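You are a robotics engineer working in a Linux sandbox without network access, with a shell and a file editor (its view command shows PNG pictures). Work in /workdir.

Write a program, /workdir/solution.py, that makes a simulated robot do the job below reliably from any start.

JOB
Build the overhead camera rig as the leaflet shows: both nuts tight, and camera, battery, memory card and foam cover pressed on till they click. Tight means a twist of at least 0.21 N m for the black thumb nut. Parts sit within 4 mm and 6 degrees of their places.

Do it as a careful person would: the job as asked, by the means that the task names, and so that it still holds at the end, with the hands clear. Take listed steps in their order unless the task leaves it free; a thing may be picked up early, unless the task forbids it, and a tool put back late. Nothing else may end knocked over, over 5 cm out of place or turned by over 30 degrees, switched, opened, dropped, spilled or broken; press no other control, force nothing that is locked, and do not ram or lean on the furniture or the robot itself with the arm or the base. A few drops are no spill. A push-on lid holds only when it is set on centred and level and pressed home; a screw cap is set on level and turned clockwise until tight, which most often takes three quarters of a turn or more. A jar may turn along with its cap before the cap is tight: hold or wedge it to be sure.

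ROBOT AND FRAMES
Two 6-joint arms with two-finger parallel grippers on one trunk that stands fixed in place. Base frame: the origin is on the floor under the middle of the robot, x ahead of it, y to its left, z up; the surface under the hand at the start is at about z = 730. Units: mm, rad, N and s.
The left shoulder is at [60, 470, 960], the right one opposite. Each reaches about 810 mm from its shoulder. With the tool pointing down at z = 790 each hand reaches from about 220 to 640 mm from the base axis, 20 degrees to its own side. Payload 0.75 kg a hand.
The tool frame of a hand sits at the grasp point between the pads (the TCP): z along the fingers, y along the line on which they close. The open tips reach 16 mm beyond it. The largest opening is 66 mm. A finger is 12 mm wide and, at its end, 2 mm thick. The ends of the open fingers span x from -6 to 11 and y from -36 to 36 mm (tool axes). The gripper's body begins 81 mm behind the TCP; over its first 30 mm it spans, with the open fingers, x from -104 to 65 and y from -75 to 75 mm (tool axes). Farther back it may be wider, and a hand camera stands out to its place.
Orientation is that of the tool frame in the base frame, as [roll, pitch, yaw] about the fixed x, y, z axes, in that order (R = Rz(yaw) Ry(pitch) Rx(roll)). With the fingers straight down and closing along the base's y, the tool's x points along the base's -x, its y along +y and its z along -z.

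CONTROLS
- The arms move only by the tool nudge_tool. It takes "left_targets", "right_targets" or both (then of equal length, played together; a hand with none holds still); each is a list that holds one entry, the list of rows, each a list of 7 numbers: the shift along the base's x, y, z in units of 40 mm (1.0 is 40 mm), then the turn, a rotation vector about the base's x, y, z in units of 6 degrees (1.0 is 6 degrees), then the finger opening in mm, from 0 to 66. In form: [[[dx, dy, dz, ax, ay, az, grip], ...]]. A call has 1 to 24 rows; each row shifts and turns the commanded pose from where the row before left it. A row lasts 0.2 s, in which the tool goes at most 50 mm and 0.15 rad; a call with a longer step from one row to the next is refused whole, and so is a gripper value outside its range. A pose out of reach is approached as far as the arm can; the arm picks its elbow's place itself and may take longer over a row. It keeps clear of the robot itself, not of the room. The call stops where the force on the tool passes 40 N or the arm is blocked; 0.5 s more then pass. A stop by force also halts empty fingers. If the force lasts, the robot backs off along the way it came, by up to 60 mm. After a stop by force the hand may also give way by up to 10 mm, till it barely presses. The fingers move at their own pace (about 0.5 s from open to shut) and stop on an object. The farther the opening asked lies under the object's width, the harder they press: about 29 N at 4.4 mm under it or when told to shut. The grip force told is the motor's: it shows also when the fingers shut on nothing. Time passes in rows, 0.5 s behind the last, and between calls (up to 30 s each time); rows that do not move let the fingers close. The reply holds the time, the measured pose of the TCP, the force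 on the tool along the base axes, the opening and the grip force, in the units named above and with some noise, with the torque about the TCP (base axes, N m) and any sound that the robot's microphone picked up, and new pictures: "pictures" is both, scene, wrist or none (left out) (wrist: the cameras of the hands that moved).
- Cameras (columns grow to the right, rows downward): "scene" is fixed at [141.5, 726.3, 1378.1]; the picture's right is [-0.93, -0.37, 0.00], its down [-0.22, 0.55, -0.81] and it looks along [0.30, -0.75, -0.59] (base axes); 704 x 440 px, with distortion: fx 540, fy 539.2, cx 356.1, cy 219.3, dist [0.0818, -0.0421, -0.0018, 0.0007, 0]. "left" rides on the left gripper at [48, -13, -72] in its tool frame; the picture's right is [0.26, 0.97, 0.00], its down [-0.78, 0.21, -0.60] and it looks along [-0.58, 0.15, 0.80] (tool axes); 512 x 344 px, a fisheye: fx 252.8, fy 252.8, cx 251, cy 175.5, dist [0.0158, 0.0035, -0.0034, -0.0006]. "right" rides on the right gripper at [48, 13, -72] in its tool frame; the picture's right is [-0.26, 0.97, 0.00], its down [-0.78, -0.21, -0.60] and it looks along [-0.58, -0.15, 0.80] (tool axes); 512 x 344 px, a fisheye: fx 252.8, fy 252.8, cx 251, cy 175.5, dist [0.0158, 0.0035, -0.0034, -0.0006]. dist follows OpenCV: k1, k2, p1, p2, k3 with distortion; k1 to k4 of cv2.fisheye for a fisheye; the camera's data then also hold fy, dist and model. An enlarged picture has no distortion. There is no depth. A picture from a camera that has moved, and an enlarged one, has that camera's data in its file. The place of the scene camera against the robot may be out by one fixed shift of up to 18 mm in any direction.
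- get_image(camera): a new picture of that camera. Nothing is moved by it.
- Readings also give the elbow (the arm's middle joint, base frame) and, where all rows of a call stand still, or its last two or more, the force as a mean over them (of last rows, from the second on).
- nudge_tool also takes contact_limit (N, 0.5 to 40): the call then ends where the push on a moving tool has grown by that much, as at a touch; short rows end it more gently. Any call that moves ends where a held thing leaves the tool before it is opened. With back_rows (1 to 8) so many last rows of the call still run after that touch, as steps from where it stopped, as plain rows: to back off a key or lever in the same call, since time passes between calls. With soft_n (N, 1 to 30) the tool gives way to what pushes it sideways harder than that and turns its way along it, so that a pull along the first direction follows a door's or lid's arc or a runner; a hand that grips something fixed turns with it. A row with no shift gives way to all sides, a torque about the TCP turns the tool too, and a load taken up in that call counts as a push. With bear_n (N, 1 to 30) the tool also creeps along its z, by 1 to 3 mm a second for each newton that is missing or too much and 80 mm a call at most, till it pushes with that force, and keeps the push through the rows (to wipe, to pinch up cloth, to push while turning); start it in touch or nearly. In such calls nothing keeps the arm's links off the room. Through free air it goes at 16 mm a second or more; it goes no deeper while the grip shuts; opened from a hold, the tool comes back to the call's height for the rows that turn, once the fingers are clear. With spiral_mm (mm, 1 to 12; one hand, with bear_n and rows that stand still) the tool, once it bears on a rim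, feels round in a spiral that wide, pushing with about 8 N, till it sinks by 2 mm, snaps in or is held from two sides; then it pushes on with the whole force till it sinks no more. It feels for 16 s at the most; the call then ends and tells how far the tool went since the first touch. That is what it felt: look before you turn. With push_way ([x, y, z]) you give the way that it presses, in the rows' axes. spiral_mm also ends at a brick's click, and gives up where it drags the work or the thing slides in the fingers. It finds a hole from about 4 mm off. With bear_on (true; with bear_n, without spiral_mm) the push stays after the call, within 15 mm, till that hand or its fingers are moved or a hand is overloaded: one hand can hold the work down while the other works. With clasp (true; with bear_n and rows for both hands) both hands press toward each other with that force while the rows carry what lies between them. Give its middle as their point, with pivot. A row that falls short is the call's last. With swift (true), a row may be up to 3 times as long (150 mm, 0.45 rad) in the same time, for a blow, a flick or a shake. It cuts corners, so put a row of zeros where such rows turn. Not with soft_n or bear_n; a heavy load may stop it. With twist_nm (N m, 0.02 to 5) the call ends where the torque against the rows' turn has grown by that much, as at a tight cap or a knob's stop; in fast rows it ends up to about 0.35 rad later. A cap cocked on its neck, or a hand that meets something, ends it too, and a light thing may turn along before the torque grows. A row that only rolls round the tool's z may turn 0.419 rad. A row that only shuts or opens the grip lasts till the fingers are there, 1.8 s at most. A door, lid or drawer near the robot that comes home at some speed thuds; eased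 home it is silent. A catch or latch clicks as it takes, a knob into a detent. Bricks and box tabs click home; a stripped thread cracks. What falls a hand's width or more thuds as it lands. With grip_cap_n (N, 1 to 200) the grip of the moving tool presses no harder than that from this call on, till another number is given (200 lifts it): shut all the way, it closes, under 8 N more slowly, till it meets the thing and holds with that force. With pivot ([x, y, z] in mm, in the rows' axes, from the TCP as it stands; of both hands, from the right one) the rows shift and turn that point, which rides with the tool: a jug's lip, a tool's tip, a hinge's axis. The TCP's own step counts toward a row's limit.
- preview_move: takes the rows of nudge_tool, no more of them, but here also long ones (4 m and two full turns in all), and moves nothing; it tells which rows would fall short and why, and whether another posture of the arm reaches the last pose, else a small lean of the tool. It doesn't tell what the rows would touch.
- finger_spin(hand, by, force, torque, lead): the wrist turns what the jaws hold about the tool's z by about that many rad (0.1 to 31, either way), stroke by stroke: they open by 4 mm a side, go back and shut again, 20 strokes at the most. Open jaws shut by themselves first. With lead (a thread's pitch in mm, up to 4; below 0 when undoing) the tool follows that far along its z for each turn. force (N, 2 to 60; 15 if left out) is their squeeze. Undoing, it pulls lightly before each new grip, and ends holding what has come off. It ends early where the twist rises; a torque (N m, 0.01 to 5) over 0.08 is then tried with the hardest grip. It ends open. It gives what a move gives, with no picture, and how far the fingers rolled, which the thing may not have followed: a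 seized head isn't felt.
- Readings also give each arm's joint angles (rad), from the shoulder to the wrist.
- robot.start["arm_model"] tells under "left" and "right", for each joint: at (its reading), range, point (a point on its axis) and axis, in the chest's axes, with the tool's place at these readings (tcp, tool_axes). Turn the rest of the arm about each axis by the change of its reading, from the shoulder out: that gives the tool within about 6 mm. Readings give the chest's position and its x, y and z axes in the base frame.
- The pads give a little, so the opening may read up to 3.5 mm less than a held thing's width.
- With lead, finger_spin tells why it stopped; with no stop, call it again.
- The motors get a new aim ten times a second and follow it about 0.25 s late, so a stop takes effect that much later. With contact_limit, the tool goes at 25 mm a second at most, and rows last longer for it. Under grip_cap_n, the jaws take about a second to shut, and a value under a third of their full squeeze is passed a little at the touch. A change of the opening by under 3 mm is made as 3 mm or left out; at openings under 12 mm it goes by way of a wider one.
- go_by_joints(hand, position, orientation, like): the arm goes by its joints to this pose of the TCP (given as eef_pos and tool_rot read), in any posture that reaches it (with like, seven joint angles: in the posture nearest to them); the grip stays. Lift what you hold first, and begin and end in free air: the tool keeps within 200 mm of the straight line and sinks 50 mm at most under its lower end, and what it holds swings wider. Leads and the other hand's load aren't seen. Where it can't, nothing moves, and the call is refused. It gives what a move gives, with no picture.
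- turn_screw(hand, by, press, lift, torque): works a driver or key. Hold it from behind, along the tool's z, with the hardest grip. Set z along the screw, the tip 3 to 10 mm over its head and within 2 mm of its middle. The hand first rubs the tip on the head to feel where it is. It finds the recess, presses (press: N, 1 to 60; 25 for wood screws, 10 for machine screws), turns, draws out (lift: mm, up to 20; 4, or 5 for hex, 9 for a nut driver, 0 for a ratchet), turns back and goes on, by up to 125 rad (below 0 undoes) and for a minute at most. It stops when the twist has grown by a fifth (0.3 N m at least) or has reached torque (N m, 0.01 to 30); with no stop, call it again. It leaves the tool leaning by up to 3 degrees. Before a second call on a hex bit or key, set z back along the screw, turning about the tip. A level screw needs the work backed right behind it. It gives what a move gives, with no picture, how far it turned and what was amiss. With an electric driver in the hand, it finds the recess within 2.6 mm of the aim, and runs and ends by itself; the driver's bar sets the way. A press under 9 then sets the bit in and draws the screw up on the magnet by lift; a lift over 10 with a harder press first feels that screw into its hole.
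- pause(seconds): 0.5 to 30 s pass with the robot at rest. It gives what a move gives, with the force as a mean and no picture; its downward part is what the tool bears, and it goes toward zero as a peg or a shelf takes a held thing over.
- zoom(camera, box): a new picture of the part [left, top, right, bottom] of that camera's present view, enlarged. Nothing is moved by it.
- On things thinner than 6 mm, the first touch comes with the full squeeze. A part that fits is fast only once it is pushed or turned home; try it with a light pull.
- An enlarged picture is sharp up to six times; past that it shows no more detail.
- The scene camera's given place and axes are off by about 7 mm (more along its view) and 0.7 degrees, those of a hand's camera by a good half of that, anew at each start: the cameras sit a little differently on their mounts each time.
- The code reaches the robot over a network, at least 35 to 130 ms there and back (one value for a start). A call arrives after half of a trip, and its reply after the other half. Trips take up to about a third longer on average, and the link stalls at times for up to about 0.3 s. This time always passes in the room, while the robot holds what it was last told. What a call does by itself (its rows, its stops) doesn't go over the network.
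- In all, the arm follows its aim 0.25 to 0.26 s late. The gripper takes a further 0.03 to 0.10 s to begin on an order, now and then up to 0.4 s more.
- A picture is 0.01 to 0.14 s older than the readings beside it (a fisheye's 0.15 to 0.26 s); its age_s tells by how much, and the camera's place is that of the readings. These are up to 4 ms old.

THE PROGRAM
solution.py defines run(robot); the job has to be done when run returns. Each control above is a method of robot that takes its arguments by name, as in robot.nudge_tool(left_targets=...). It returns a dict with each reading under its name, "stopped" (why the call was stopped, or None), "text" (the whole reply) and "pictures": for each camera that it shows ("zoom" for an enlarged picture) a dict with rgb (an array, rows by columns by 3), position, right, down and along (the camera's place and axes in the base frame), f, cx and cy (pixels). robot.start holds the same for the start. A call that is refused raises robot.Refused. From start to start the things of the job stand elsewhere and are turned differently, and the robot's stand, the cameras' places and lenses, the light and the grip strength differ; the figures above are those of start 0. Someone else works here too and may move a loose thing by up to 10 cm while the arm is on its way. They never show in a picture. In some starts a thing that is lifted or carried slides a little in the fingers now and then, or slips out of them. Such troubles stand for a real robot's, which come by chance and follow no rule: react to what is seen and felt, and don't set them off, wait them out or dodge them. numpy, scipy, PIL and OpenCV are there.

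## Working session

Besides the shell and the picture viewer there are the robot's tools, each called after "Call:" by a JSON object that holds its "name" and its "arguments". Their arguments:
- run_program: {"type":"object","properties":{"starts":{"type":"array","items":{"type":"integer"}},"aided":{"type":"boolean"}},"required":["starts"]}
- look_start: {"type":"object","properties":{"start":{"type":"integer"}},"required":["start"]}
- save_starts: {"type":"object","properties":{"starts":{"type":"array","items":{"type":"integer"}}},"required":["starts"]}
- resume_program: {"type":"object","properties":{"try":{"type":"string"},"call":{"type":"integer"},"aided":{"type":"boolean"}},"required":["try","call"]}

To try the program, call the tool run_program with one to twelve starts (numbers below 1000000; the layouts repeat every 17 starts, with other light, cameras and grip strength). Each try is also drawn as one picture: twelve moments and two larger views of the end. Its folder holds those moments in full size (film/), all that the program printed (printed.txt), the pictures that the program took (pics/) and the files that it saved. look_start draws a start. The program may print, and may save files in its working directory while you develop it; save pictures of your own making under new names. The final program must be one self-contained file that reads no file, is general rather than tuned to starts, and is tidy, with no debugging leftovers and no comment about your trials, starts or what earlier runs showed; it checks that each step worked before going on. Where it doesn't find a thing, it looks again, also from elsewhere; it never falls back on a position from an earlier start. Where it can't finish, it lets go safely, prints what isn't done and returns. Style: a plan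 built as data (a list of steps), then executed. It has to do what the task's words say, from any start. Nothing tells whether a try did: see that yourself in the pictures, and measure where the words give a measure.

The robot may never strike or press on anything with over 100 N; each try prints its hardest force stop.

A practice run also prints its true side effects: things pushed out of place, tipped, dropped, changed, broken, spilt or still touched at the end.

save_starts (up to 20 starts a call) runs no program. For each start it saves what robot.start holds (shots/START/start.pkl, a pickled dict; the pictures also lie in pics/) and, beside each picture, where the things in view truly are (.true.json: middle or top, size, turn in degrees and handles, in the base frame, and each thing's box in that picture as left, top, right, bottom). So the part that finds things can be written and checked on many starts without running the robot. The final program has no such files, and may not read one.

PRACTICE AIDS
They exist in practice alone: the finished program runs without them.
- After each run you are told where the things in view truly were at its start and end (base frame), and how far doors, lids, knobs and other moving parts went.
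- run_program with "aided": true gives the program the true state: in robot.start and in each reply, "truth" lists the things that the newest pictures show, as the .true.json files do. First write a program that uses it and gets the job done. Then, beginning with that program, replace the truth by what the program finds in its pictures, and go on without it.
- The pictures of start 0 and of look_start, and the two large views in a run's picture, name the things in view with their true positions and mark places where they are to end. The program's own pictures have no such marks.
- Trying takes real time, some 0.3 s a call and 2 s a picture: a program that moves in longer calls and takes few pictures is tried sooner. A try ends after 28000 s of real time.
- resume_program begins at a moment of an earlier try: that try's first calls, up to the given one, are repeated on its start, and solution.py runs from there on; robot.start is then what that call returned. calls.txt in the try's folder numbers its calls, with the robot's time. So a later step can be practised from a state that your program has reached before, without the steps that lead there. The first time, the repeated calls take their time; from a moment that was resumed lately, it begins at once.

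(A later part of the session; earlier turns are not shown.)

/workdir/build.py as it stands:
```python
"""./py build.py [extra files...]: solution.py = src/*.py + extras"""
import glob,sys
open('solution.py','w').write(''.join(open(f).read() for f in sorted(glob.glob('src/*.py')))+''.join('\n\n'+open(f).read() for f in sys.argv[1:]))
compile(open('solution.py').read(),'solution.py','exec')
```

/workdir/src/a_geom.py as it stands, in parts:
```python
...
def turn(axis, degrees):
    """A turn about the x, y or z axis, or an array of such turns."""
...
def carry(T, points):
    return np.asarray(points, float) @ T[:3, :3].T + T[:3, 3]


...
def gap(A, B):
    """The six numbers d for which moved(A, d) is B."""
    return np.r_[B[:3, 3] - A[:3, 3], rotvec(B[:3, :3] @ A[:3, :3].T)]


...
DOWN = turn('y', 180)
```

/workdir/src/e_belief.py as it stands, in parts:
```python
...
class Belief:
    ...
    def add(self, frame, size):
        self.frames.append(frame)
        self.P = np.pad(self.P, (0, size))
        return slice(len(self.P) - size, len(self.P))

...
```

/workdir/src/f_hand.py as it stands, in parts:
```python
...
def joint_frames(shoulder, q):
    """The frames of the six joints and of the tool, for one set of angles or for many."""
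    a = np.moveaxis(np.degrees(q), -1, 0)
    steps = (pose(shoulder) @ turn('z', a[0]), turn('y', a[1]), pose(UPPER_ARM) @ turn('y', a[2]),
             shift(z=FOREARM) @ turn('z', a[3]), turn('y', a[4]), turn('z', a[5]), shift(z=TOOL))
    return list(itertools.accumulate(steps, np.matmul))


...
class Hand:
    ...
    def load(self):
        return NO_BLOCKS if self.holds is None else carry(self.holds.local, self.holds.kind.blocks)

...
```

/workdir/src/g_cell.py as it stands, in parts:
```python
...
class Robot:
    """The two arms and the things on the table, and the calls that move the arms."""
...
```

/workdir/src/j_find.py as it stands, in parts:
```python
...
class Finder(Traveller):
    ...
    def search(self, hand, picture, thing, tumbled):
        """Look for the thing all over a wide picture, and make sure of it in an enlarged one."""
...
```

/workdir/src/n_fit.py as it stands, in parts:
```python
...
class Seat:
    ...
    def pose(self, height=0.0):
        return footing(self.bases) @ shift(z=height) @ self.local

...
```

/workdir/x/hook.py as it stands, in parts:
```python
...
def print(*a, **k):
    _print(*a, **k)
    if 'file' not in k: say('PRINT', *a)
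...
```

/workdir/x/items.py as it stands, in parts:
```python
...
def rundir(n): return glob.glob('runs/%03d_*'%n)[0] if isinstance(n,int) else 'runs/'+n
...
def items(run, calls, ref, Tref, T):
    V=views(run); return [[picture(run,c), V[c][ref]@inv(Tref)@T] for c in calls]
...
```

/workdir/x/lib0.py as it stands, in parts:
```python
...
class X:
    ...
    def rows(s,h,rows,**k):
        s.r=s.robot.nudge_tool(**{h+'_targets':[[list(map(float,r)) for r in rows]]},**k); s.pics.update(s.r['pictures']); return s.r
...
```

```bash
cd /workdir && grep -v "judge" runs/025_start0/log.txt | cut -c1-230 | head -220
```

```text
   0.0 #0 STEP 0 survey cpu 0
   5.7 #9   scan left missing ['camera', 'light panel', 'light panel', 'lens', 'sleeve', 'sleeve', 'foam cover', 'nut', 'nut']
  10.1 #12   scan right missing ['camera', 'light panel', 'light panel', 'lens', 'sleeve', 'sleeve', 'foam cover', 'nut', 'nut']
  15.7 #14   scan left missing ['camera', 'light panel', 'light panel', 'lens', 'sleeve', 'sleeve', 'foam cover', 'nut', 'nut']
  20.5 #16   scan right missing ['camera', 'light panel', 'light panel', 'lens', 'sleeve', 'sleeve', 'foam cover', 'nut', 'nut']
  25.2 #22   scan left missing ['camera', 'light panel', 'lens', 'foam cover', 'nut', 'nut']
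  31.4 #28   scan right missing ['light panel', 'lens', 'foam cover', 'nut']
  38.4 #31   scan left missing ['light panel', 'lens', 'foam cover', 'nut']
  44.1 #36   scan right missing ['light panel']
  49.1 #39   scan left missing ['light panel']
  52.4 #41   scan right missing ['light panel']
  54.6 #44   scan left missing []
  54.6 #44 STEP 1 foot cpu 12
  54.6 #44 STEP 2 left post cpu 12
  54.6 #44   pick post at [573.3 315.  749. ]: left tilt 23 at [  0.   0. 120.] w20 cost 0.1
  62.2 #47     look l post 0.70 (4.7,1.0)
  63.1 #48     glide l err [ 0.1 -1.   1.1  0.2  0.1 -0.3] F [ 2.2 -0.8  0.6]
  63.1 #49     look l post 0.79 (1.8,0.3)
  64.6 #50     glide l err [ 0.   1.  -0.6  0.2 -0.   0.2] F [0.3 0.3 1. ]
  66.1 #51     shut 19.4 (w 20) force 22.1
  67.9 #52     glide l err [-0.8  0.3 -5.3  0.2  0.4 -0.1] F [ 1.4 -0.9 -3.2]
  67.9 #53     look l post 0.71 (5.0,0.9)
  67.9 #53   insert left tilt 24 at [  0.1  -2.3 121.2] w20 cost 0.1
  72.5 #55     look l post 0.81 (0.9,0.2)
  79.8 #58     look l post 0.87 (0.1,0.0); foot 0.82 (1.3,0.2)
  79.8 #59     look r post 0.71 (1.3,0.3); foot 0.87 (0.4,0.1)
  79.8 #59    watch h 13.7 error [3.08 0.52]
  81.0 #60     glide l err [-0.1  0.6  1.8  0.1  0.1  0.4] F [ 1.6  0.  -0.3]
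  81.0 #61     look l post 0.87 (0.0,0.0); foot 0.87 (0.3,0.0)
  81.0 #62     look r post 0.68 (0.2,0.0); foot 0.87 (0.2,0.0)
  81.0 #62    watch h 8.8 error [0.33 0.47]
  82.0 #63     glide l err [-0.3 -0.4  0.2 -0.2 -0.   0.1] F [-0.9 -0.7  0.2]
  82.0 #64     look l post 0.88 (0.0,0.0); foot 0.85 (0.3,0.1)
  82.0 #65     look r post 0.71 (0.1,0.0); foot 0.86 (0.1,0.0)
  82.0 #65    watch h 5.4 error [0.7  0.21]
  82.0 #65    slide from 45.4 error [0.7  0.21]
  83.0 #66     lead1 z 921.2 err [-0.2 -0.2 -0.9 -0.1  0.1 -0.1] F [0.2 0.7 0.5] M [0.05 0.02 0.01]
  83.8 #67     lead1 z 917.7 err [-0.4 -0.  -0.2  0.1  0.2 -0.1] F [-0.5 -0.4  0.4] M [0.04 0.06 0.03]
  84.5 #68     lead1 z 914.2 err [ 0.  -0.1  0.5  0.2  0.2 -0.1] F [-0.2 -0.9  0.1] M [0.08 0.08 0.04]
  85.3 #69     lead1 z 910.7 err [-0.2  0.2  0.1  0.1  0.2  0.1] F [-0.1 -0.3  0.4] M [0.07 0.04 0.01]
  86.1 #70     lead1 z 907.2 err [-0.2  0.3  0.2  0.1  0.2  0.1] F [ 0.  -0.3  1. ] M [ 0.04  0.02 -0.01]
  87.2 #71     lead1 z 887.2 err [-0.3  0.8 -0.2  0.1  0.1  0.1] F [ 1.4  0.3 -0.5] M [0.06 0.   0.01]
  88.2 #72     lead1 z 876.3 err [-0.1  0.3 -0.3  0.1  0.2  0.3] F [ 0.8 -0.1 -1. ] M [0.07 0.06 0.02]
  88.2 #72    slid True to -3.3 error [0.74 0.34]
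  90.9 #74     glide l err [-0.1  0.5 -2.1  0.1 -0.1  0.1] F [ 2.6 -3.9 -0.2]
  90.9 #75     look l left post 0.76 (0.8,1.1); foot 0.83 (1.0,0.0)
  90.9 #76     look r left post 0.68 (0.6,0.5); foot 0.80 (1.0,0.0)
  90.9 #76   placed: off [-0.2  0.   0.5 -0.1  0.2 90.3]
  90.9 #76 STEP 3 right post cpu 14
  90.9 #76   pick post at [575.4 234.4 747.6]: left tilt 23 at [  0.   0. 145.] w20 cost 0.4
 102.3 #80     look l post 0.73 (0.8,0.3)
 103.5 #81     glide l err [-0.8 -0.9  0.8 -0.1  0.2  0.1] F [-2.8  2.  -0.1]
 103.5 #82     look l post 0.75 (0.3,0.1)
 104.9 #83     glide l err [ 0.9 -0.5  1.5  0.2 -0.3  0. ] F [-1.9  1.1 -0.3]
 105.7 #84     glide l err [ 0.4 -0.3 -0.6 -0.1 -0.2 -0. ] F [ 3.  -1.8 -0.9]
 107.2 #85     shut 19.4 (w 20) force 29.1
 109.1 #86     glide l err [-0.8  0.2 -5.2  0.   0.5 -0.1] F [ 0.9 -1.2 -3.2]
 109.1 #87     look l post 0.72 (2.4,0.3)
 109.1 #87   hand_over post at [574.  235.8 780.5]: left tilt 22 at [ -0.    0.1 146.2] w20 cost 0.1 -> right tilt 83 at [ 0.  0. 90.] w20 cost 1.2
 114.2 #89     look l post 0.72 (0.6,0.3)
 118.7 #91     look r post 0.78 (1.9,0.2)
 119.8 #92     glide r err [ 0.6 -0.1  1.1  0.1  0.1  0.2] F [-2.1 -1.8  1.2]
 119.8 #93     look r post 0.79 (0.4,0.0)
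 121.0 #94     glide r err [-0.6 -0.1  0.7  0.1 -0.   0.2] F [-0.9 -2.5  1.7]
 122.6 #95     shut 19.4 (w 20) force 28.7
 125.3 #97     glide l err [ 1.   0.3  0.6 -0.2  0.1 -0.1] F [ 0.9 -0.6 -2. ]
 125.3 #98     look r post 0.78 (1.6,1.2)
 125.3 #98   insert right tilt 84 at [-0.1 -0.2 90.3] w20 cost 0.1
 128.8 #100     look r post 0.83 (1.7,1.0)
 131.6 #102     look r post 0.81 (0.1,0.1)
 131.6 #103     look l post 0.89 (0.7,0.3); foot 0.81 (1.6,0.2)
 131.6 #103    watch h 9.1 error [3.11 1.12]
 132.5 #104     glide r err [-1.  -0.8 -1.7 -0.3  0.4 -0.2] F [-0.5 -0.6  0.3]
 132.5 #105     look r post 0.83 (0.1,0.2)
 132.5 #106     look l post 0.87 (0.3,0.0); foot 0.83 (0.3,0.1)
 132.5 #106    watch h 4.6 error [2.92 0.82]
 133.5 #107     glide r err [-0.7 -0.8 -1.3 -0.1  0.5 -0.4] F [-1.3 -1.6 -0.1]
 133.5 #108     look r post 0.82 (0.0,0.1)
 133.5 #109     look l post 0.86 (0.2,0.0); foot 0.82 (0.2,0.0)
 133.5 #109    watch h 2.7 error [2.77 0.76]
 134.5 #110     glide r err [ 0.5  0.4 -0.3 -0.  -0.2  0.1] F [-0.9 -1.1  0.6]
 134.5 #110    slide from 43.2 error [0.91 0.26]
 135.2 #111     lead1 z 885.8 err [-0.  -0.2  0.6 -0.  -0.2  0. ] F [-0.4 -1.3 -0.1] M [-0.02 -0.04  0.01]
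 136.0 #112     lead1 z 882.3 err [ 0.1 -0.9  0.6  0.2  0.1 -0.1] F [-0.7 -1.1  0.7] M [ 0.03 -0.04 -0.04]
 136.8 #113     lead1 z 878.8 err [-0.1 -1.2 -0.   0.3  0.2 -0.1] F [-0.6 -0.8  1. ] M [ 0.08  0.06 -0.01]
 137.5 #114     lead1 z 875.3 err [ 0.1 -0.6 -0.8  0.1  0.2 -0.1] F [-1.1 -0.9 -0.3] M [ 0.02  0.06 -0.04]
 138.7 #115     lead1 z 855.3 err [ 0.4 -0.9 -1.1 -0.   0.3 -0.2] F [-0.1 -0.7  1.5] M [ 0.01  0.07 -0.03]
 139.7 #116     lead1 z 843.1 err [ 0.4 -0.9 -0.6  0.   0.2 -0.1] F [-1.5 -1.   1.1] M [ 0.06  0.09 -0.01]
 139.7 #116    slid True to -3.6 error [0.89 0.22]
 142.4 #118     glide r err [-0.4 -0.3 -1.8 -0.3  0.1  0.2] F [ 0.5  1.9 -3.8]
 142.4 #119     look r right post 0.88 (1.9,0.5); foot 0.74 (0.3,0.1)
 142.4 #120     look l right post 0.80 (1.6,0.3); foot 0.82 (0.7,0.2)
 142.4 #120   placed: off [  0.2  -0.3   1.3   0.3  -0.2 178.8]
 142.4 #120 STEP 4 left sleeve cpu 16
 142.4 #120   pick sleeve at [390.6 208.5 742. ]: left tilt 0 at [ 0.  0. 25.] w30 cost 0.4
 148.1 #121 PRINT trouble: no free way for the left arm
 148.1 #121   pick sleeve at [390.6 208.5 742. ]: left tilt 0 at [ 0.  0. 25.] w30 cost 0.4
 148.1 #121 PRINT trouble: no free way for the left arm
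 148.1 #121   pick sleeve at [390.6 208.5 742. ]: left tilt 0 at [ 0.  0. 25.] w30 cost 0.4
 154.3 #123     look l sleeve 0.81 (1.0,0.3)
 155.2 #124     glide l err [-2.2  0.1  0.1 -0.1  0.2 -0.1] F [ 0.9 -0.4  0.7]
 155.2 #125     look l sleeve 0.78 (0.8,0.1)
 156.4 #126     glide l err [-0.5 -0.4 -0.6  0.1  0.1 -0.2] F [-1.4  1.1  0.8]
 158.0 #127     shut 28.9 (w 30) force 28.0
 159.4 #128     glide l err [-0.1 -0.1 -1.3  0.1  0.2 -0.1] F [ 0.3 -0.4 -2. ]
 159.4 #129     look l sleeve 0.78 (0.7,0.4)
 159.4 #129   set_down sleeve at [391.  208.3 766.2]: left tilt 0 at [-0.   0.5 23.7] w30 cost 0.4
 162.3 #131     look l sleeve 0.79 (0.1,0.7)
 163.4 #132     glide l err [-0.3  0.4 -0.1  0.2  0.1 -0. ] F [-0.9  1.6  1. ]
 164.4 #133     glide l err [-0.4  0.4  1.4  0.1  0.2 -0.1] F [-2.4  2.9  7.6]
 168.4 #135     glide l err [-0.2 -0.3 -0.3  0.   0.1 -0. ] F [ 1.2  0.1 -2. ]
 168.4 #136     look l sleeve 0.83 (0.5,0.3)
 168.4 #136   pick sleeve at [308.1 123.3 741.9]: left tilt 60 at [ 0.  0. 25.] w30 cost 0.8
 172.2 #138     look l sleeve 0.91 (2.2,0.1)
 173.3 #139     glide l err [-0.7 -6.3 12.9 -2.2  3.6  0.9] F [-1.4  0.3  1.2]
 173.3 #140     look l sleeve 0.90 (0.3,0.1)
 174.9 #141     glide l err [ -7.8 -11.8  17.8  -2.7   3.8   0.3] F [-0.2  0.1  0.8]
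 174.9 #141 PRINT trouble: the fingers do not get round the sleeve
 176.2 #142     glide l err [ 4.1 -1.9  7.6 -0.8  4.   1.3] F [3.1 0.8 0.4]
 176.2 #142   pick sleeve at [308.  123.5 741.5]: left tilt 60 at [ 0.  0. 25.] w30 cost 0.8
 177.4 #144     look l sleeve 0.88 (0.5,0.1)
 178.6 #145     glide l err [-9.3 -5.8 14.   0.1  5.4  0.1] F [ 0.  -3.2  3.5]
 178.6 #146     look l sleeve 0.89 (0.5,0.1)
 180.3 #147     glide l err [-12.6  -6.1  17.7  -0.8   5.6   0.6] F [ 0.5 -0.4  0.8]
 180.3 #147 PRINT trouble: the fingers do not get round the sleeve
 181.3 #148     glide l err [-5.3 -1.9 12.3  0.6  5.1  0.9] F [1.9 1.7 1. ]
 181.3 #148   pick sleeve at [308.  123.4 741.6]: left tilt 60 at [ 0.  0. 25.] w30 cost 0.8
 182.5 #150     look l sleeve 0.88 (0.4,0.0)
 183.6 #151     glide l err [-12.8  -3.3  16.1   0.6   5.6   0.2] F [ 0.5 -1.2  3.1]
 183.6 #152     look l sleeve 0.89 (1.1,0.2)
 185.5 #153     glide l err [-14.1  -4.9  17.8  -0.3   5.9   0.6] F [-0.8  0.6  1.2]
 185.5 #153 PRINT trouble: the fingers do not get round the sleeve
 186.6 #154     glide l err [-8.5 -0.9 12.7  0.6  5.4  0.8] F [0.4 1.3 0.1]
 186.6 #154   pick sleeve at [308.1 123.4 741.6]: left tilt 60 at [ 0.  0. 25.] w30 cost 0.8
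 187.8 #156     look l sleeve 0.85 (1.1,0.2)
 189.1 #157     glide l err [-11.4  -2.9  16.2  -0.2   5.2   0.5] F [ 0.3 -1.5  1.6]
 189.1 #158     look l sleeve 0.79 (0.4,0.1)
 191.0 #159     glide l err [-13.8  -4.4  19.4  -0.4   5.4   0.7] F [0.2 0.  2.4]
 191.0 #159 PRINT trouble: the fingers do not get round the sleeve
 191.0 #159 Traceback (most recent call last):
  File "solution.py", line 2099, in run
    carry_out(rig, *([rig.survey], [rig.draw_foot])[k] if k < 0 else (rig.mount, PLAN[k]))
    ~~~~~~~~~^^^^^^^^^^^^^^^^^^^^^^^^^^^^^^^^^^^^^^^^^^^^^^^^^^^^^^^^^^^^^^^^^^^^^^^^^^^^^
  File "solution.py", line 1979, in carry_out
    raise Lost('gave up after repeated trouble')
<run_path>.Lost: gave up after repeated trouble

 191.0 #159   belief board True [455.5 -18.3 735.9] 1.3 0.1
 191.0 #159   belief bridge True [360.3 -20.4 769. ] 1.3 0.0
 191.0 #159   belief foot True [505.2 -31.2 769.7] -0.6 0.0
 191.0 #159   belief camera True [ 436.2 -367.1  763.1] -29.4 0.1
 191.0 #159   belief light panel True [457.8 222.3 767.2] -20.5 0.0
 191.0 #159   belief light panel True [457.6 327.1 766.8] -101.5 0.0
 191.0 #159   belief lens True [ 479.7 -253.1  773. ] 1.4 0.1
 191.0 #159   belief sleeve True [274.6 189.  760.1] 24.0 0.0
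 191.0 #159   belief sleeve True [308.  123.4 759.5] 120.9 0.2
 191.0 #159   belief foam cover True [ 294.3 -346.   759.1] 1.2 0.1
 191.0 #159   belief nut True [ 532.5 -404.1  751.7] 1.1 1.0
 191.0 #159   belief nut True [ 308.4 -398.   750. ] 1.2 0.0
 191.0 #159   belief post rack True [574.1 274.7 756.7] 1.6 0.2
 191.0 #159   belief left post True [506.8 119.  864.8] 90.2 0.2
 191.0 #159   belief right post True [ 504.3 -181.8  865.5] 179.1 0.3
 191.0 #159   belief diffuser rack True [348.1 304.8 754.2] 1.3 0.1
 191.0 #159   belief diffuser True [347.5 330.7 778.9] 91.3 0.9
 191.0 #159   belief diffuser True [348.6 280.8 778.2] 91.5 1.2
 191.0 #159   belief tray True [ 587.2 -305.9  750.8] 1.3 0.1
 191.0 #159   belief microphone True [ 586.2 -256.1  783.9] 1.3 0.2
 191.0 #159   belief memory card True [ 587.  -305.8  766.6] 0.9 0.4
 191.0 #159   belief battery True [ 588.3 -356.1  770.7] 1.2 0.2
```

```bash
cd /workdir && ls runs/017_start4 runs/025_start0; grep -n "post" runs/017_start4/log.txt | cut -c1-200 | tail -22; cat > x/q.py <<'EOF'
from x.items import *
run=sys.argv[1]; a,b=int(sys.argv[2]),int(sys.argv[3])
for r in pickle.load(open(rundir(int(run))+'/rows.pkl','rb')):
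    if r[1]!='view' and a<=r[0]<=b:
        for s in ('left','right'):
            if s+'_targets' in r[2] or r[2].get('hand')==s: print(r[0],s,r[3][s+'_joint angles'],r[3][s+'_eef_pos'],r[3][s+'_elbow'],r[3]['stopped'])
EOF
./py x/q.py 25 135 150
```

```text
runs/017_start4:
calls.txt
film
film.png
log.txt
o
pics
printed.txt
rows.pkl
solution.py
state

runs/025_start0:
calls.txt
film
film.png
log.txt
o
pics
printed.txt
rows.pkl
solution.py
state
249: 309.1 #299     look r post 0.86 (1.9,0.5)
250: 309.1 #300     look r post 0.87 (0.3,0.3)
251: 309.1 #301     look l post 0.89 (1.6,0.5); foot 0.85 (0.2,0.0)
254: 310.4 #303     look r post 0.87 (0.1,0.1)
255: 310.4 #304     look l post 0.89 (0.3,0.1); foot 0.86 (0.1,0.0)
258: 311.6 #306     look r post 0.86 (0.1,0.0)
259: 311.6 #307     look l post 0.91 (0.2,0.1); foot 0.86 (0.0,0.0)
262: 312.9 #309     look r post 0.86 (0.1,0.0)
263: 312.9 #310     look l post 0.88 (0.2,0.0); foot 0.85 (0.0,0.0)
266: 314.2 #312     look r post 0.86 (0.0,0.0)
267: 314.2 #313     look l post 0.89 (0.1,0.0); foot 0.86 (0.0,0.0)
270: 315.4 #315     look r post 0.86 (0.0,0.0)
271: 315.4 #316     look l post 0.89 (0.1,0.0); foot 0.86 (0.0,0.0)
274: 316.7 #318     look r post 0.86 (0.0,0.0)
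275: 316.7 #319     look l post 0.87 (0.1,0.0); foot 0.85 (0.0,0.0)
278: 317.9 #321     look r post 0.86 (0.0,0.0)
279: 317.9 #322     look l post 0.90 (0.1,0.0); foot 0.84 (0.0,0.0)
288: 327.4 #331     look r right post 0.81 (1.2,0.6); !foot 0.95 (2.7,0.6)
289: 327.4 #332     look l right post 0.87 (4.7,0.3); foot 0.82 (0.3,0.1)
304: 327.4 #332   belief post rack True [643.5 268.3 756.4] 0.1 0.2
305: 327.4 #332   belief left post True [534.2 128.4 864.1] -0.8 0.2
306: 327.4 #332   belief right post True [ 532.9 -171.5  863.3] 179.6 0.1
135 left [0.965, 0.508, 0.0, 1.731, -0.035, 0.923, 1.504] [308.9, 120.5, 807.4] [172.8, 307.0, 1192.9] None
137 left [1.403, 0.806, 0.0, 1.557, -0.923, 1.396, 2.428] [282.8, 93.7, 802.8] [103.1, 215.9, 1125.0] None
139 left [1.384, 0.815, 0.0, 1.571, -0.941, 1.377, 2.433] [291.5, 99.6, 796.5] [108.0, 215.1, 1121.9] None
141 left [1.354, 0.822, 0.0, 1.593, -0.967, 1.333, 2.445] [303.6, 105.3, 788.2] [115.9, 216.2, 1121.0] None
142 left [1.398, 0.822, 0.0, 1.545, -0.916, 1.412, 2.405] [284.4, 96.7, 799.6] [105.1, 213.8, 1120.9] None
143 left [1.4, 0.822, 0.0, 1.546, -0.909, 1.417, 2.391] [282.2, 97.9, 799.6] [103.9, 214.0, 1121.1] None
145 left [1.4, 0.813, 0.0, 1.567, -0.916, 1.396, 2.382] [282.7, 99.7, 797.9] [104.1, 215.1, 1123.0] None
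147 left [1.358, 0.815, 0.0, 1.6, -0.941, 1.347, 2.407] [299.0, 110.6, 788.8] [114.8, 217.1, 1122.2] None
148 left [1.415, 0.813, 0.0, 1.545, -0.897, 1.436, 2.375] [274.9, 96.5, 804.5] [99.9, 213.8, 1123.0] None
149 left [1.421, 0.81, 0.0, 1.553, -0.897, 1.436, 2.368] [272.5, 97.7, 804.5] [98.1, 215.1, 1124.0] None
```

```bash
cd /workdir && sed -n 278,292p runs/017_start4/log.txt | cut -c1-200; tail -5 runs/017_start4/printed.txt; python3 - <<'EOF'
import json
for t in json.load(open('/workdir/shots/0/pics/000_scene.true.json'))[:3] if 0 else []: print(t)
EOF
ls shots/0 shots/0/pics; ./py - <<'EOF'
import pickle,json
s=pickle.load(open('shots/0/start.pkl','rb'))
print(json.dumps(s['arm_model']['left'])[:1500])
EOF
```

```text
 317.9 #321     look r post 0.86 (0.0,0.0)
 317.9 #322     look l post 0.90 (0.1,0.0); foot 0.84 (0.0,0.0)
 317.9 #322    watch h 5.5 error [0.93 0.18]
 319.1 #323     lead z 920.5 err [ 0.8  0.9  0.6 -0.  -0.2 -0.1] F [-1.8 -2.1  0.8] M [-0.07  0.05  0.05]
 320.1 #324     lead z 916.5 err [ 1.6  1.2  1.8 -0.5 -0.3 -0.3] F [-2.8 -2.9  1.3] M [-0.15  0.09  0.04]
 321.1 #325     lead z 912.5 err [ 1.8  0.7 -0.7 -0.6 -0.1 -0.5] F [-2.6 -3.2  0.8] M [-0.13  0.09  0.05]
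 322.0 #326     lead z 908.5 err [ 2.   0.5 -0.1 -0.7 -0.1 -0.5] F [-2.1 -2.   0.3] M [-0.1   0.11 -0.01]
 323.4 #327     lead z 886.5 err [ 1.9  0.4  0.4 -0.7 -0.2 -0.9] F [-2.7 -2.9  0.5] M [-0.09  0.21 -0.05]
 324.6 #328     lead z 872.0 err [ 2.5 -0.2  2.8 -0.4 -0.5 -0.6] F [-1.5 -2.9  2.5] M [-0.11  0.16 -0.03]
 327.4 #330     glide r err [-1.1 -0.3 -2.  -0.4  0.2 -0. ] F [ 1.6  1.7 -2.4]
 327.4 #331     look r right post 0.81 (1.2,0.6); !foot 0.95 (2.7,0.6)
 327.4 #332     look l right post 0.87 (4.7,0.3); foot 0.82 (0.3,0.1)
 327.4 #332   placed: off [ -0.1  -0.    4.1   0.3  -0.1 178.9]
 327.4 #332 END 4
 327.4 #332   belief board True [518.1 -22.1 736.1] -0.2 0.1
trouble: the fingers do not get round the foot
shots/0:
pics
start.pkl

shots/0/pics:
000_left.json
000_left.png
000_left.true.json
000_right.json
000_right.png
000_right.true.json
000_scene.json
000_scene.png
000_scene.true.json
{"at": [0.89326, 0.22044, 0.0, 1.44897, 0.00017, 1.48807, 0.89012], "range": [[-3.05433, 3.05433], [-1.81514, 1.22173], [0.0, 0.0], [0.03491, 3.10669], [-3.05433, 3.05433], [-1.8326, 2.19911], [-3.05433, 3.05433]], "point": [[60.0, 470.0, -48.0], [60.0, 470.0, 0.0], [60.0, 470.0, 0.0], [137.5, 373.6, 279.7], [262.3, 218.5, 260.0], [324.7, 141.0, 250.2], [323.6, 142.3, 145.4]], "axis": [[0.0, 0.0, -1.0], [0.7792, 0.6268, 0.0], [0.0, 0.0, 0.0], [0.7792, 0.6268, 0.0], [-0.6238, 0.7754, 0.0985], [0.7792, 0.6268, -0.0001], [0.0101, -0.0124, 0.9999]], "slides": [false, false, false, false, false, false, false], "tcp": [322.7, 143.5, 50.5], "tool_axes": [[-1.0, 0.0024, 0.0093], [0.0025, 0.9999, 0.0123], [-0.0093, 0.0124, -0.9999]]}
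```

View /workdir/runs/025_start0/film.png

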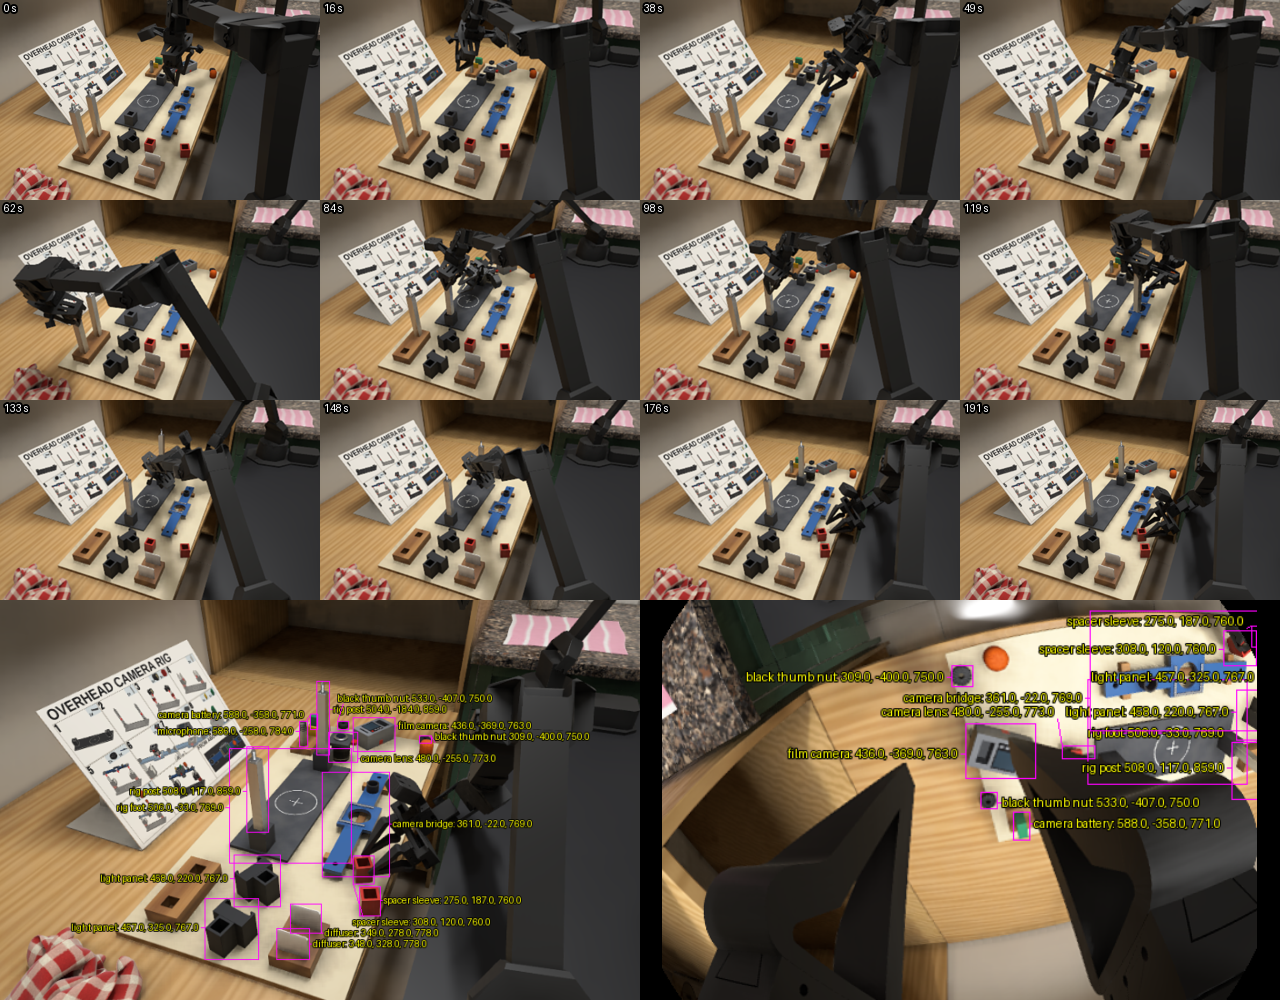

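```bash
cd /workdir && cat > x/q.py <<'EOF'
from x.items import *
run=sys.argv[1]; a,b=int(sys.argv[2]),int(sys.argv[3])
for r in pickle.load(open(rundir(int(run))+'/rows.pkl','rb')):
    if r[1]!='view' and a<=r[0]<=b:
        for s in ('left','right'):
            if s+'_targets' in r[2] or r[2].get('hand')==s:
                T=pose(r[3][s+'_eef_pos'],Rotation.from_euler('xyz',r[3][s+'_tool_rot']).as_matrix())
                print(r[0],s,r[3][s+'_joint angles'],T[:3,3],'wrist',carry(T,(0,0,-200)),'d405',carry(T,(-75,0,-120)),r[3]['stopped'])
EOF
./py x/q.py 25 135 160; python3 - <<'EOF'
import json,glob,collections
S=collections.defaultdict(set)
for s in range(17):
    for f in glob.glob(f'/workdir/shots/{s}/pics/*.true.json'):
        d=json.load(open(f)); d=d if isinstance(d,list) else d.get('things',d)
        for t in d:
            S[t['name']].add(tuple(t['size'])+(t['middle'][2],) if 'middle' in t else 0)
for k,v in S.items(): print(k,sorted(v)[:6])
EOF
tail -12 runs/025_start0/calls.txt | cut -c1-250
```

```text
135 left [0.965, 0.508, 0.0, 1.731, -0.035, 0.923, 1.504] [308.9 120.5 807.4] wrist [ 306.48  113.45 1007.26] d405 [372.56 153.43 929.42] None
137 left [1.403, 0.806, 0.0, 1.557, -0.923, 1.396, 2.428] [282.8  93.7 802.8] wrist [137.78   8.27 910.83] d405 [230.09  64.02 930.73] None
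139 left [1.384, 0.815, 0.0, 1.571, -0.941, 1.377, 2.433] [291.5  99.6 796.5] wrist [146.67  12.82 903.71] d405 [238.81  68.67 924.14] None
141 left [1.354, 0.822, 0.0, 1.593, -0.967, 1.333, 2.445] [303.6 105.3 788.2] wrist [157.96  21.15 896.4 ] d405 [250.82  76.01 916.19] None
142 left [1.398, 0.822, 0.0, 1.545, -0.916, 1.412, 2.405] [284.4  96.7 799.6] wrist [141.05   6.64 906.09] d405 [232.99  62.64 926.97] None
143 left [1.4, 0.822, 0.0, 1.546, -0.909, 1.417, 2.391] [282.2  97.9 799.6] wrist [139.55   6.95 906.27] d405 [231.91  62.32 926.99] None
145 left [1.4, 0.813, 0.0, 1.567, -0.916, 1.396, 2.382] [282.7  99.7 797.9] wrist [139.59  10.72 905.61] d405 [233.13  64.32 925.64] None
147 left [1.358, 0.815, 0.0, 1.6, -0.941, 1.347, 2.407] [299.  110.6 788.8] wrist [156.91  22.03 898.19] d405 [250.03  76.74 917.18] None
148 left [1.415, 0.813, 0.0, 1.545, -0.897, 1.436, 2.375] [274.9  96.5 804.5] wrist [132.46   4.6  910.63] d405 [225.06  59.44 931.65] None
149 left [1.421, 0.81, 0.0, 1.553, -0.897, 1.436, 2.368] [272.5  97.7 804.5] wrist [129.37   6.22 910.07] d405 [222.66  59.76 931.39] None
151 left [1.405, 0.806, 0.0, 1.574, -0.908, 1.407, 2.379] [279.1 102.1 800.1] wrist [136.42  11.87 907.33] d405 [229.85  65.55 927.63] None
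153 left [1.358, 0.813, 0.0, 1.602, -0.935, 1.351, 2.4] [297.9 111.5 789.4] wrist [156.28  22.06 898.68] d405 [249.44  76.68 917.71] None
154 left [1.421, 0.806, 0.0, 1.55, -0.89, 1.438, 2.377] [271.9  97.2 805.3] wrist [129.76   5.6  912.1 ] d405 [222.51  60.36 932.69] None
155 left [1.431, 0.806, 0.0, 1.548, -0.895, 1.442, 2.382] [269.2  94.8 807. ] wrist [125.74   4.39 913.04] d405 [218.7   58.61 934.14] None
157 left [1.401, 0.801, 0.0, 1.583, -0.913, 1.398, 2.396] [280.5 102.5 800.2] wrist [137.31  13.37 907.68] d405 [230.48  67.55 927.88] None
159 left [1.36, 0.812, 0.0, 1.607, -0.942, 1.353, 2.407] [297.9 112.3 790.3] wrist [155.35  23.16 898.62] d405 [248.49  77.6  918.28] None
rig foot [0]
rig post [0]
spacer sleeve [0]
light panel [0]
diffuser [0]
camera bridge [0]
camera lens [0]
microphone [0]
black thumb nut [0]
film camera [0]
camera battery [0]
memory card [0]
148 181.3 s nudge_tool
149 182.5 s nudge_tool
150 182.6 s zoom
151 183.6 s nudge_tool
152 183.7 s zoom
153 185.5 s nudge_tool
154 186.6 s nudge_tool
155 187.8 s nudge_tool
156 187.9 s zoom
157 189.1 s nudge_tool
158 189.2 s zoom
159 191.0 s nudge_tool
```

```bash
cd /workdir && cat > x/probe.py <<'EOF'
def run(robot):
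    import pickle
    out=[]
    rig=Robot(robot); hand=rig.left
    T0=pose(hand.pose_read[:3,3]+(0,0,7),DOWN[:3,:3])
    R=joint_frames(hand.shoulder,np.array([-1.36,0.812,1.607,0.942,1.353,-2.407]))[-1][:3,:3]
    for y in (0,100,-60):
        for z in (820,880,940,1000,1100):
            W=np.array([260,y,z]); T=pose(W+200*R[:,2],R)
            d=gap(T0,T)/np.r_[[40]*3,[np.radians(6)]*3]
            rows=[[*map(float,d),66.]]+[[-0.25,0,0,0,0,0,66.]]*23
            r=robot.preview_move(left_targets=[rows])
            out.append((y,z,r)); 
    pickle.dump(out,open('probe.pkl','wb'))
    print(out[0][2]['text'][:1500]); print(out[2][2]['text'][:600]); print(out[0][2].keys())
EOF
./py build.py x/probe.py; python3 -c "
import json
d=json.load(open('/workdir/shots/3/pics/000_scene.true.json')); print(json.dumps(d)[:700])"
```

```text
{"time_s": 0.0, "things": [{"name": "rig foot", "centre": [518.0, -70.0, 769.0], "size": [344.0, 124.0, 55.0], "yaw": -90.0, "tilt": 0, "foot_top_z": [742.0, 797.0], "box": [239, 162, 368, 294]}, {"name": "rig post", "centre": [588.0, 260.0, 854.0], "size": [20.0, 20.0, 214.0], "yaw": -90.0, "tilt": 0, "foot_top_z": [747.0, 961.0], "box": [142, 230, 189, 342]}, {"name": "spacer sleeve", "centre": [284.0, -42.0, 760.0], "size": [30.0, 30.0, 36.0], "yaw": 157.0, "tilt": 0, "foot_top_z": [742.0, 778.0], "box": [414, 242, 439, 271]}, {"name": "light panel", "centre": [482.0, 164.0, 767.0], "size": [62.0, 58.0, 50.0], "yaw": 142.0, "tilt": 0, "foot_top_z": [742.0, 792.0], "box": [255, 280, 301, 3
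```

Call:
{"name": "run_program", "arguments": {"starts": [0]}}

```text
start 0: the program ran to its end; ended at 1 s after 15 calls; force stops 0; side effects: none; picture: runs/026_start0/film.png
truly, at the start (base frame, mm): rig foot middle [506.0, -33.0, 769.0], turned 89.0 degrees; rig post middle [574.0, 312.0, 854.0], turned -89.0 degrees; spacer sleeve middle [391.0, 206.0, 760.0], turned -89.0 degrees; light panel middle [458.0, 220.0, 767.0], turned -21.0 degrees; diffuser middle [348.0, 328.0, 778.0], turned -89.0 degrees; rig post middle [575.0, 232.0, 854.0], turned -89.0 degrees; spacer sleeve middle [275.0, 187.0, 760.0], turned 23.0 degrees; light panel middle [457.0, 325.0, 767.0], turned -101.0 degrees; diffuser middle [349.0, 278.0, 778.0], turned -89.0 degrees; camera bridge middle [361.0, -22.0, 769.0], turned -89.0 degrees; camera lens middle [480.0, -255.0, 773.0], turned -89.0 degrees; microphone middle [586.0, -258.0, 784.0], turned -89.0 degrees; black thumb nut middle [309.0, -400.0, 750.0], turned -77.0 degrees; film camera middle [436.0, -369.0, 763.0], turned -119.0 degrees; camera battery middle [588.0, -358.0, 771.0], turned -89.0 degrees; memory card middle [587.0, -308.0, 767.0], turned -89.0 degrees
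truly, at the end (base frame, mm): rig foot middle [506.0, -33.0, 769.0], turned 89.0 degrees; rig post middle [574.0, 312.0, 854.0], turned -89.0 degrees; spacer sleeve middle [391.0, 206.0, 760.0], turned -89.0 degrees; light panel middle [458.0, 220.0, 767.0], turned -21.0 degrees; diffuser middle [348.0, 328.0, 778.0], turned -89.0 degrees; rig post middle [575.0, 232.0, 854.0], turned -89.0 degrees; spacer sleeve middle [275.0, 187.0, 760.0], turned 23.0 degrees; light panel middle [457.0, 325.0, 767.0], turned -101.0 degrees; diffuser middle [349.0, 278.0, 778.0], turned -89.0 degrees; camera bridge middle [361.0, -22.0, 769.0], turned -89.0 degrees; camera lens middle [480.0, -255.0, 773.0], turned -89.0 degrees; microphone middle [586.0, -258.0, 784.0], turned -89.0 degrees; black thumb nut middle [309.0, -400.0, 750.0], turned -77.0 degrees; film camera middle [436.0, -369.0, 763.0], turned -119.0 degrees; camera battery middle [588.0, -358.0, 771.0], turned -89.0 degrees; memory card middle [587.0, -308.0, 767.0], turned -89.0 degrees
left hand would fall short: row 5, 6, 7, 8, 9, 10, 11, 12, 13, 14, 15, 16, 17, 18, 19, 20, 21, 22, 23, 24 (row 5: the arm would meet the robot's body; short by 5.0 mm and 0.0 rad; no clear posture reaches the last pose from here)
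left hand would fall short: row 15, 16, 17, 18, 19, 20, 21, 22, 23, 24 (row 15: the arm would meet the robot's body; short by 4.0 mm and 0.0 rad; no clear posture reaches the last pose from here)
dict_keys(['stopped', 'text', 'left hand would fall short', 'pictures'])
```

```bash
cd /workdir && ./py - <<'EOF'
import pickle,re
for y,z,r in pickle.load(open('runs/026_start0/probe.pkl','rb')):
    m=re.search(r'\(row (\d+): (.*?); short by ([\d.]+)',r['text'])
    print(y,z, (260-10*(int(m[1])-1)+float(m[3]), m[2]) if m else r['text'][:100])
EOF
```

```text
0 820 (225.0, "the arm would meet the robot's body")
0 880 (178.0, "the arm would meet the robot's body")
0 940 (124.0, "the arm would meet the robot's body")
0 1000 every row is in reach
0 1100 every row is in reach
100 820 (209.0, "the arm would meet the robot's body")
100 880 (180.0, "the arm would meet the robot's body")
100 940 (124.0, "the arm would meet the robot's body")
100 1000 every row is in reach
100 1100 every row is in reach
-60 820 (279.0, 'joint 2 at its end (1 is at the shoulder)')
-60 880 (175.0, "the arm would meet the robot's body")
-60 940 (124.0, "the arm would meet the robot's body")
-60 1000 every row is in reach
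-60 1100 every row is in reach
```

```bash
cd /workdir && cat > x/probe.py <<'EOF'
def run(robot):
    import pickle,re
    out=[]
    rig=Robot(robot); hand=rig.left
    T0=pose(hand.pose_read[:3,3]+(0,0,7),DOWN[:3,:3])
    for tilt,yaw in ((90,0),(50,0),(70,-60),(0,0)):
      for y in (-80,0,120,240,330):
        for z in (800,840,880,920,960,1000):
            R=(turn('z',yaw)@turn('y',-tilt)@DOWN)[:3,:3]
            W=np.array([300,y,z]); T=pose(W+200*R[:,2],R)
            d=gap(T0,T)/np.r_[[40]*3,[np.radians(6)]*3]
            rows=[[*map(float,d),66.]]+[[-0.25,0,0,0,0,0,66.]]*23
            r=robot.preview_move(left_targets=[rows])
            m=re.search(r'\(row (\d+): (.*?); short by ([\d.]+)',r['text'])
            out.append((tilt,yaw,y,z,(300-10*(int(m[1])-1)+float(m[3]), m[2]) if m else None,R))
    pickle.dump(out,open('probe.pkl','wb'))
EOF
./py build.py x/probe.py
```

```text
(no output)
```

Call:
{"name": "run_program", "arguments": {"starts": [0]}}

```text
start 0: the program ran to its end; ended at 7 s after 120 calls; force stops 0; side effects: none; picture: runs/027_start0/film.png
truly, at the start (base frame, mm): rig foot middle [506.0, -33.0, 769.0], turned 89.0 degrees; rig post middle [574.0, 312.0, 854.0], turned -89.0 degrees; spacer sleeve middle [391.0, 206.0, 760.0], turned -89.0 degrees; light panel middle [458.0, 220.0, 767.0], turned -21.0 degrees; diffuser middle [348.0, 328.0, 778.0], turned -89.0 degrees; rig post middle [575.0, 232.0, 854.0], turned -89.0 degrees; spacer sleeve middle [275.0, 187.0, 760.0], turned 23.0 degrees; light panel middle [457.0, 325.0, 767.0], turned -101.0 degrees; diffuser middle [349.0, 278.0, 778.0], turned -89.0 degrees; camera bridge middle [361.0, -22.0, 769.0], turned -89.0 degrees; camera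 lens middle [480.0, -255.0, 773.0], turned -89.0 degrees; microphone middle [586.0, -258.0, 784.0], turned -89.0 degrees; black thumb nut middle [309.0, -400.0, 750.0], turned -77.0 degrees; film camera middle [436.0, -369.0, 763.0], turned -119.0 degrees; camera battery middle [588.0, -358.0, 771.0], turned -89.0 degrees; memory card middle [587.0, -308.0, 767.0], turned -89.0 degrees
truly, at the end (base frame, mm): rig foot middle [506.0, -33.0, 769.0], turned 89.0 degrees; rig post middle [574.0, 312.0, 854.0], turned -89.0 degrees; spacer sleeve middle [391.0, 206.0, 760.0], turned -89.0 degrees; light panel middle [458.0, 220.0, 767.0], turned -21.0 degrees; diffuser middle [348.0, 328.0, 778.0], turned -89.0 degrees; rig post middle [575.0, 232.0, 854.0], turned -89.0 degrees; spacer sleeve middle [275.0, 187.0, 760.0], turned 23.0 degrees; light panel middle [457.0, 325.0, 767.0], turned -101.0 degrees; diffuser middle [349.0, 278.0, 778.0], turned -89.0 degrees; camera bridge middle [361.0, -22.0, 769.0], turned -89.0 degrees; camera lens middle [480.0, -255.0, 773.0], turned -89.0 degrees; microphone middle [586.0, -258.0, 784.0], turned -89.0 degrees; black thumb nut middle [309.0, -400.0, 750.0], turned -77.0 degrees; film camera middle [436.0, -369.0, 763.0], turned -119.0 degrees; camera battery middle [588.0, -358.0, 771.0], turned -89.0 degrees; memory card middle [587.0, -308.0, 767.0], turned -89.0 degrees
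```

```bash
cd /workdir && ./py - <<'EOF'
import pickle,re,itertools
o=pickle.load(open('runs/027_start0/probe.pkl','rb'))
for k,g in itertools.groupby(o,key=lambda e:e[:3]):
    print(k,[ (e[3], None if e[4] is None else '%d%s'%(e[4][0],'' if 'body' in e[4][1] else ':'+e[4][1][:12])) for e in g])
EOF
```

```text
(90, 0, -80) [(800, '346:joint 2 at i'), (840, '332:joint 2 at i'), (880, '319:joint 2 at i'), (920, '309:joint 2 at i'), (960, None), (1000, None)]
(90, 0, 0) [(800, '305:joint 2 at i'), (840, '199'), (880, None), (920, None), (960, None), (1000, None)]
(90, 0, 120) [(800, '204'), (840, '198'), (880, None), (920, None), (960, None), (1000, None)]
(90, 0, 240) [(800, '251:joint 6 at i'), (840, '201:joint 6 at i'), (880, '80'), (920, None), (960, None), (1000, None)]
(90, 0, 330) [(800, '331:joint 6 at i'), (840, '309:joint 6 at i'), (880, '262:joint 6 at i'), (920, '181:joint 6 at i'), (960, None), (1000, None)]
(50, 0, -80) [(800, '365:joint 2 at i'), (840, '344:joint 2 at i'), (880, '327:joint 2 at i'), (920, '313:joint 2 at i'), (960, '129'), (1000, None)]
(50, 0, 0) [(800, '307:joint 2 at i'), (840, '205'), (880, '180'), (920, '130'), (960, '129'), (1000, None)]
(50, 0, 120) [(800, '215'), (840, '201'), (880, '179'), (920, '130'), (960, '129'), (1000, None)]
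(50, 0, 240) [(800, '231:joint 6 at i'), (840, '198'), (880, '175'), (920, '130'), (960, '129'), (1000, None)]
(50, 0, 330) [(800, '322:joint 6 at i'), (840, '291:joint 6 at i'), (880, '251:joint 6 at i'), (920, '170:joint 6 at i'), (960, '129'), (1000, None)]
(70, -60, -80) [(800, '364:joint 2 at i'), (840, '344:joint 2 at i'), (880, '328:joint 2 at i'), (920, '314:joint 2 at i'), (960, '304:joint 2 at i'), (1000, None)]
(70, -60, 0) [(800, '307:joint 2, 6 a'), (840, '206'), (880, '196'), (920, '155'), (960, None), (1000, None)]
(70, -60, 120) [(800, '383:joint 6 at i'), (840, '367:joint 6 at i'), (880, '352:joint 6 at i'), (920, "375:the arm can'"), (960, "361:the arm can'"), (1000, "344:the arm can'")]
(70, -60, 240) [(800, "434:the arm can'"), (840, "409:the arm can'"), (880, "387:the arm can'"), (920, "367:the arm can'"), (960, None), (1000, "335:the arm can'")]
(70, -60, 330) [(800, "433:the arm can'"), (840, '205'), (880, "389:the arm can'"), (920, "370:the arm can'"), (960, "351:the arm can'"), (1000, "332:the arm can'")]
(0, 0, -80) [(800, '378:joint 2 at i'), (840, '353:joint 2 at i'), (880, '332:joint 2 at i'), (920, '313:joint 2 at i'), (960, '236'), (1000, '197')]
(0, 0, 0) [(800, '308:joint 2 at i'), (840, '209'), (880, '233'), (920, '242'), (960, '236'), (1000, '196')]
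(0, 0, 120) [(800, '220'), (840, '209'), (880, '233'), (920, '243'), (960, '236'), (1000, '196')]
(0, 0, 240) [(800, '210'), (840, '209'), (880, '233'), (920, '242'), (960, '236'), (1000, '196')]
(0, 0, 330) [(800, '207'), (840, '207'), (880, '233'), (920, '243'), (960, '236'), (1000, '196')]
```

```bash
cd /workdir && ./py x/ov.py 025_start0 3 0.8 75 76 119 120 102 103 && cat x/ov.py
```

```text
"""ov.py run cols scale call call ... : overlays montage"""
from dev import *
run=glob.glob('runs/%s_*'%sys.argv[1].zfill(3) if '_' not in sys.argv[1] else 'runs/'+sys.argv[1])[0]
ims=[]
for c in sys.argv[4:]:
    f=glob.glob(run+'/o/%04d*'%int(c))
    if f: im=cv2.imread(f[0]); cv2.putText(im,f[0].split('/')[-1][:5],(4,18),0,.6,(0,255,255),2); ims.append(im)
grid(ims,int(sys.argv[2]),scale=float(sys.argv[3]))
```

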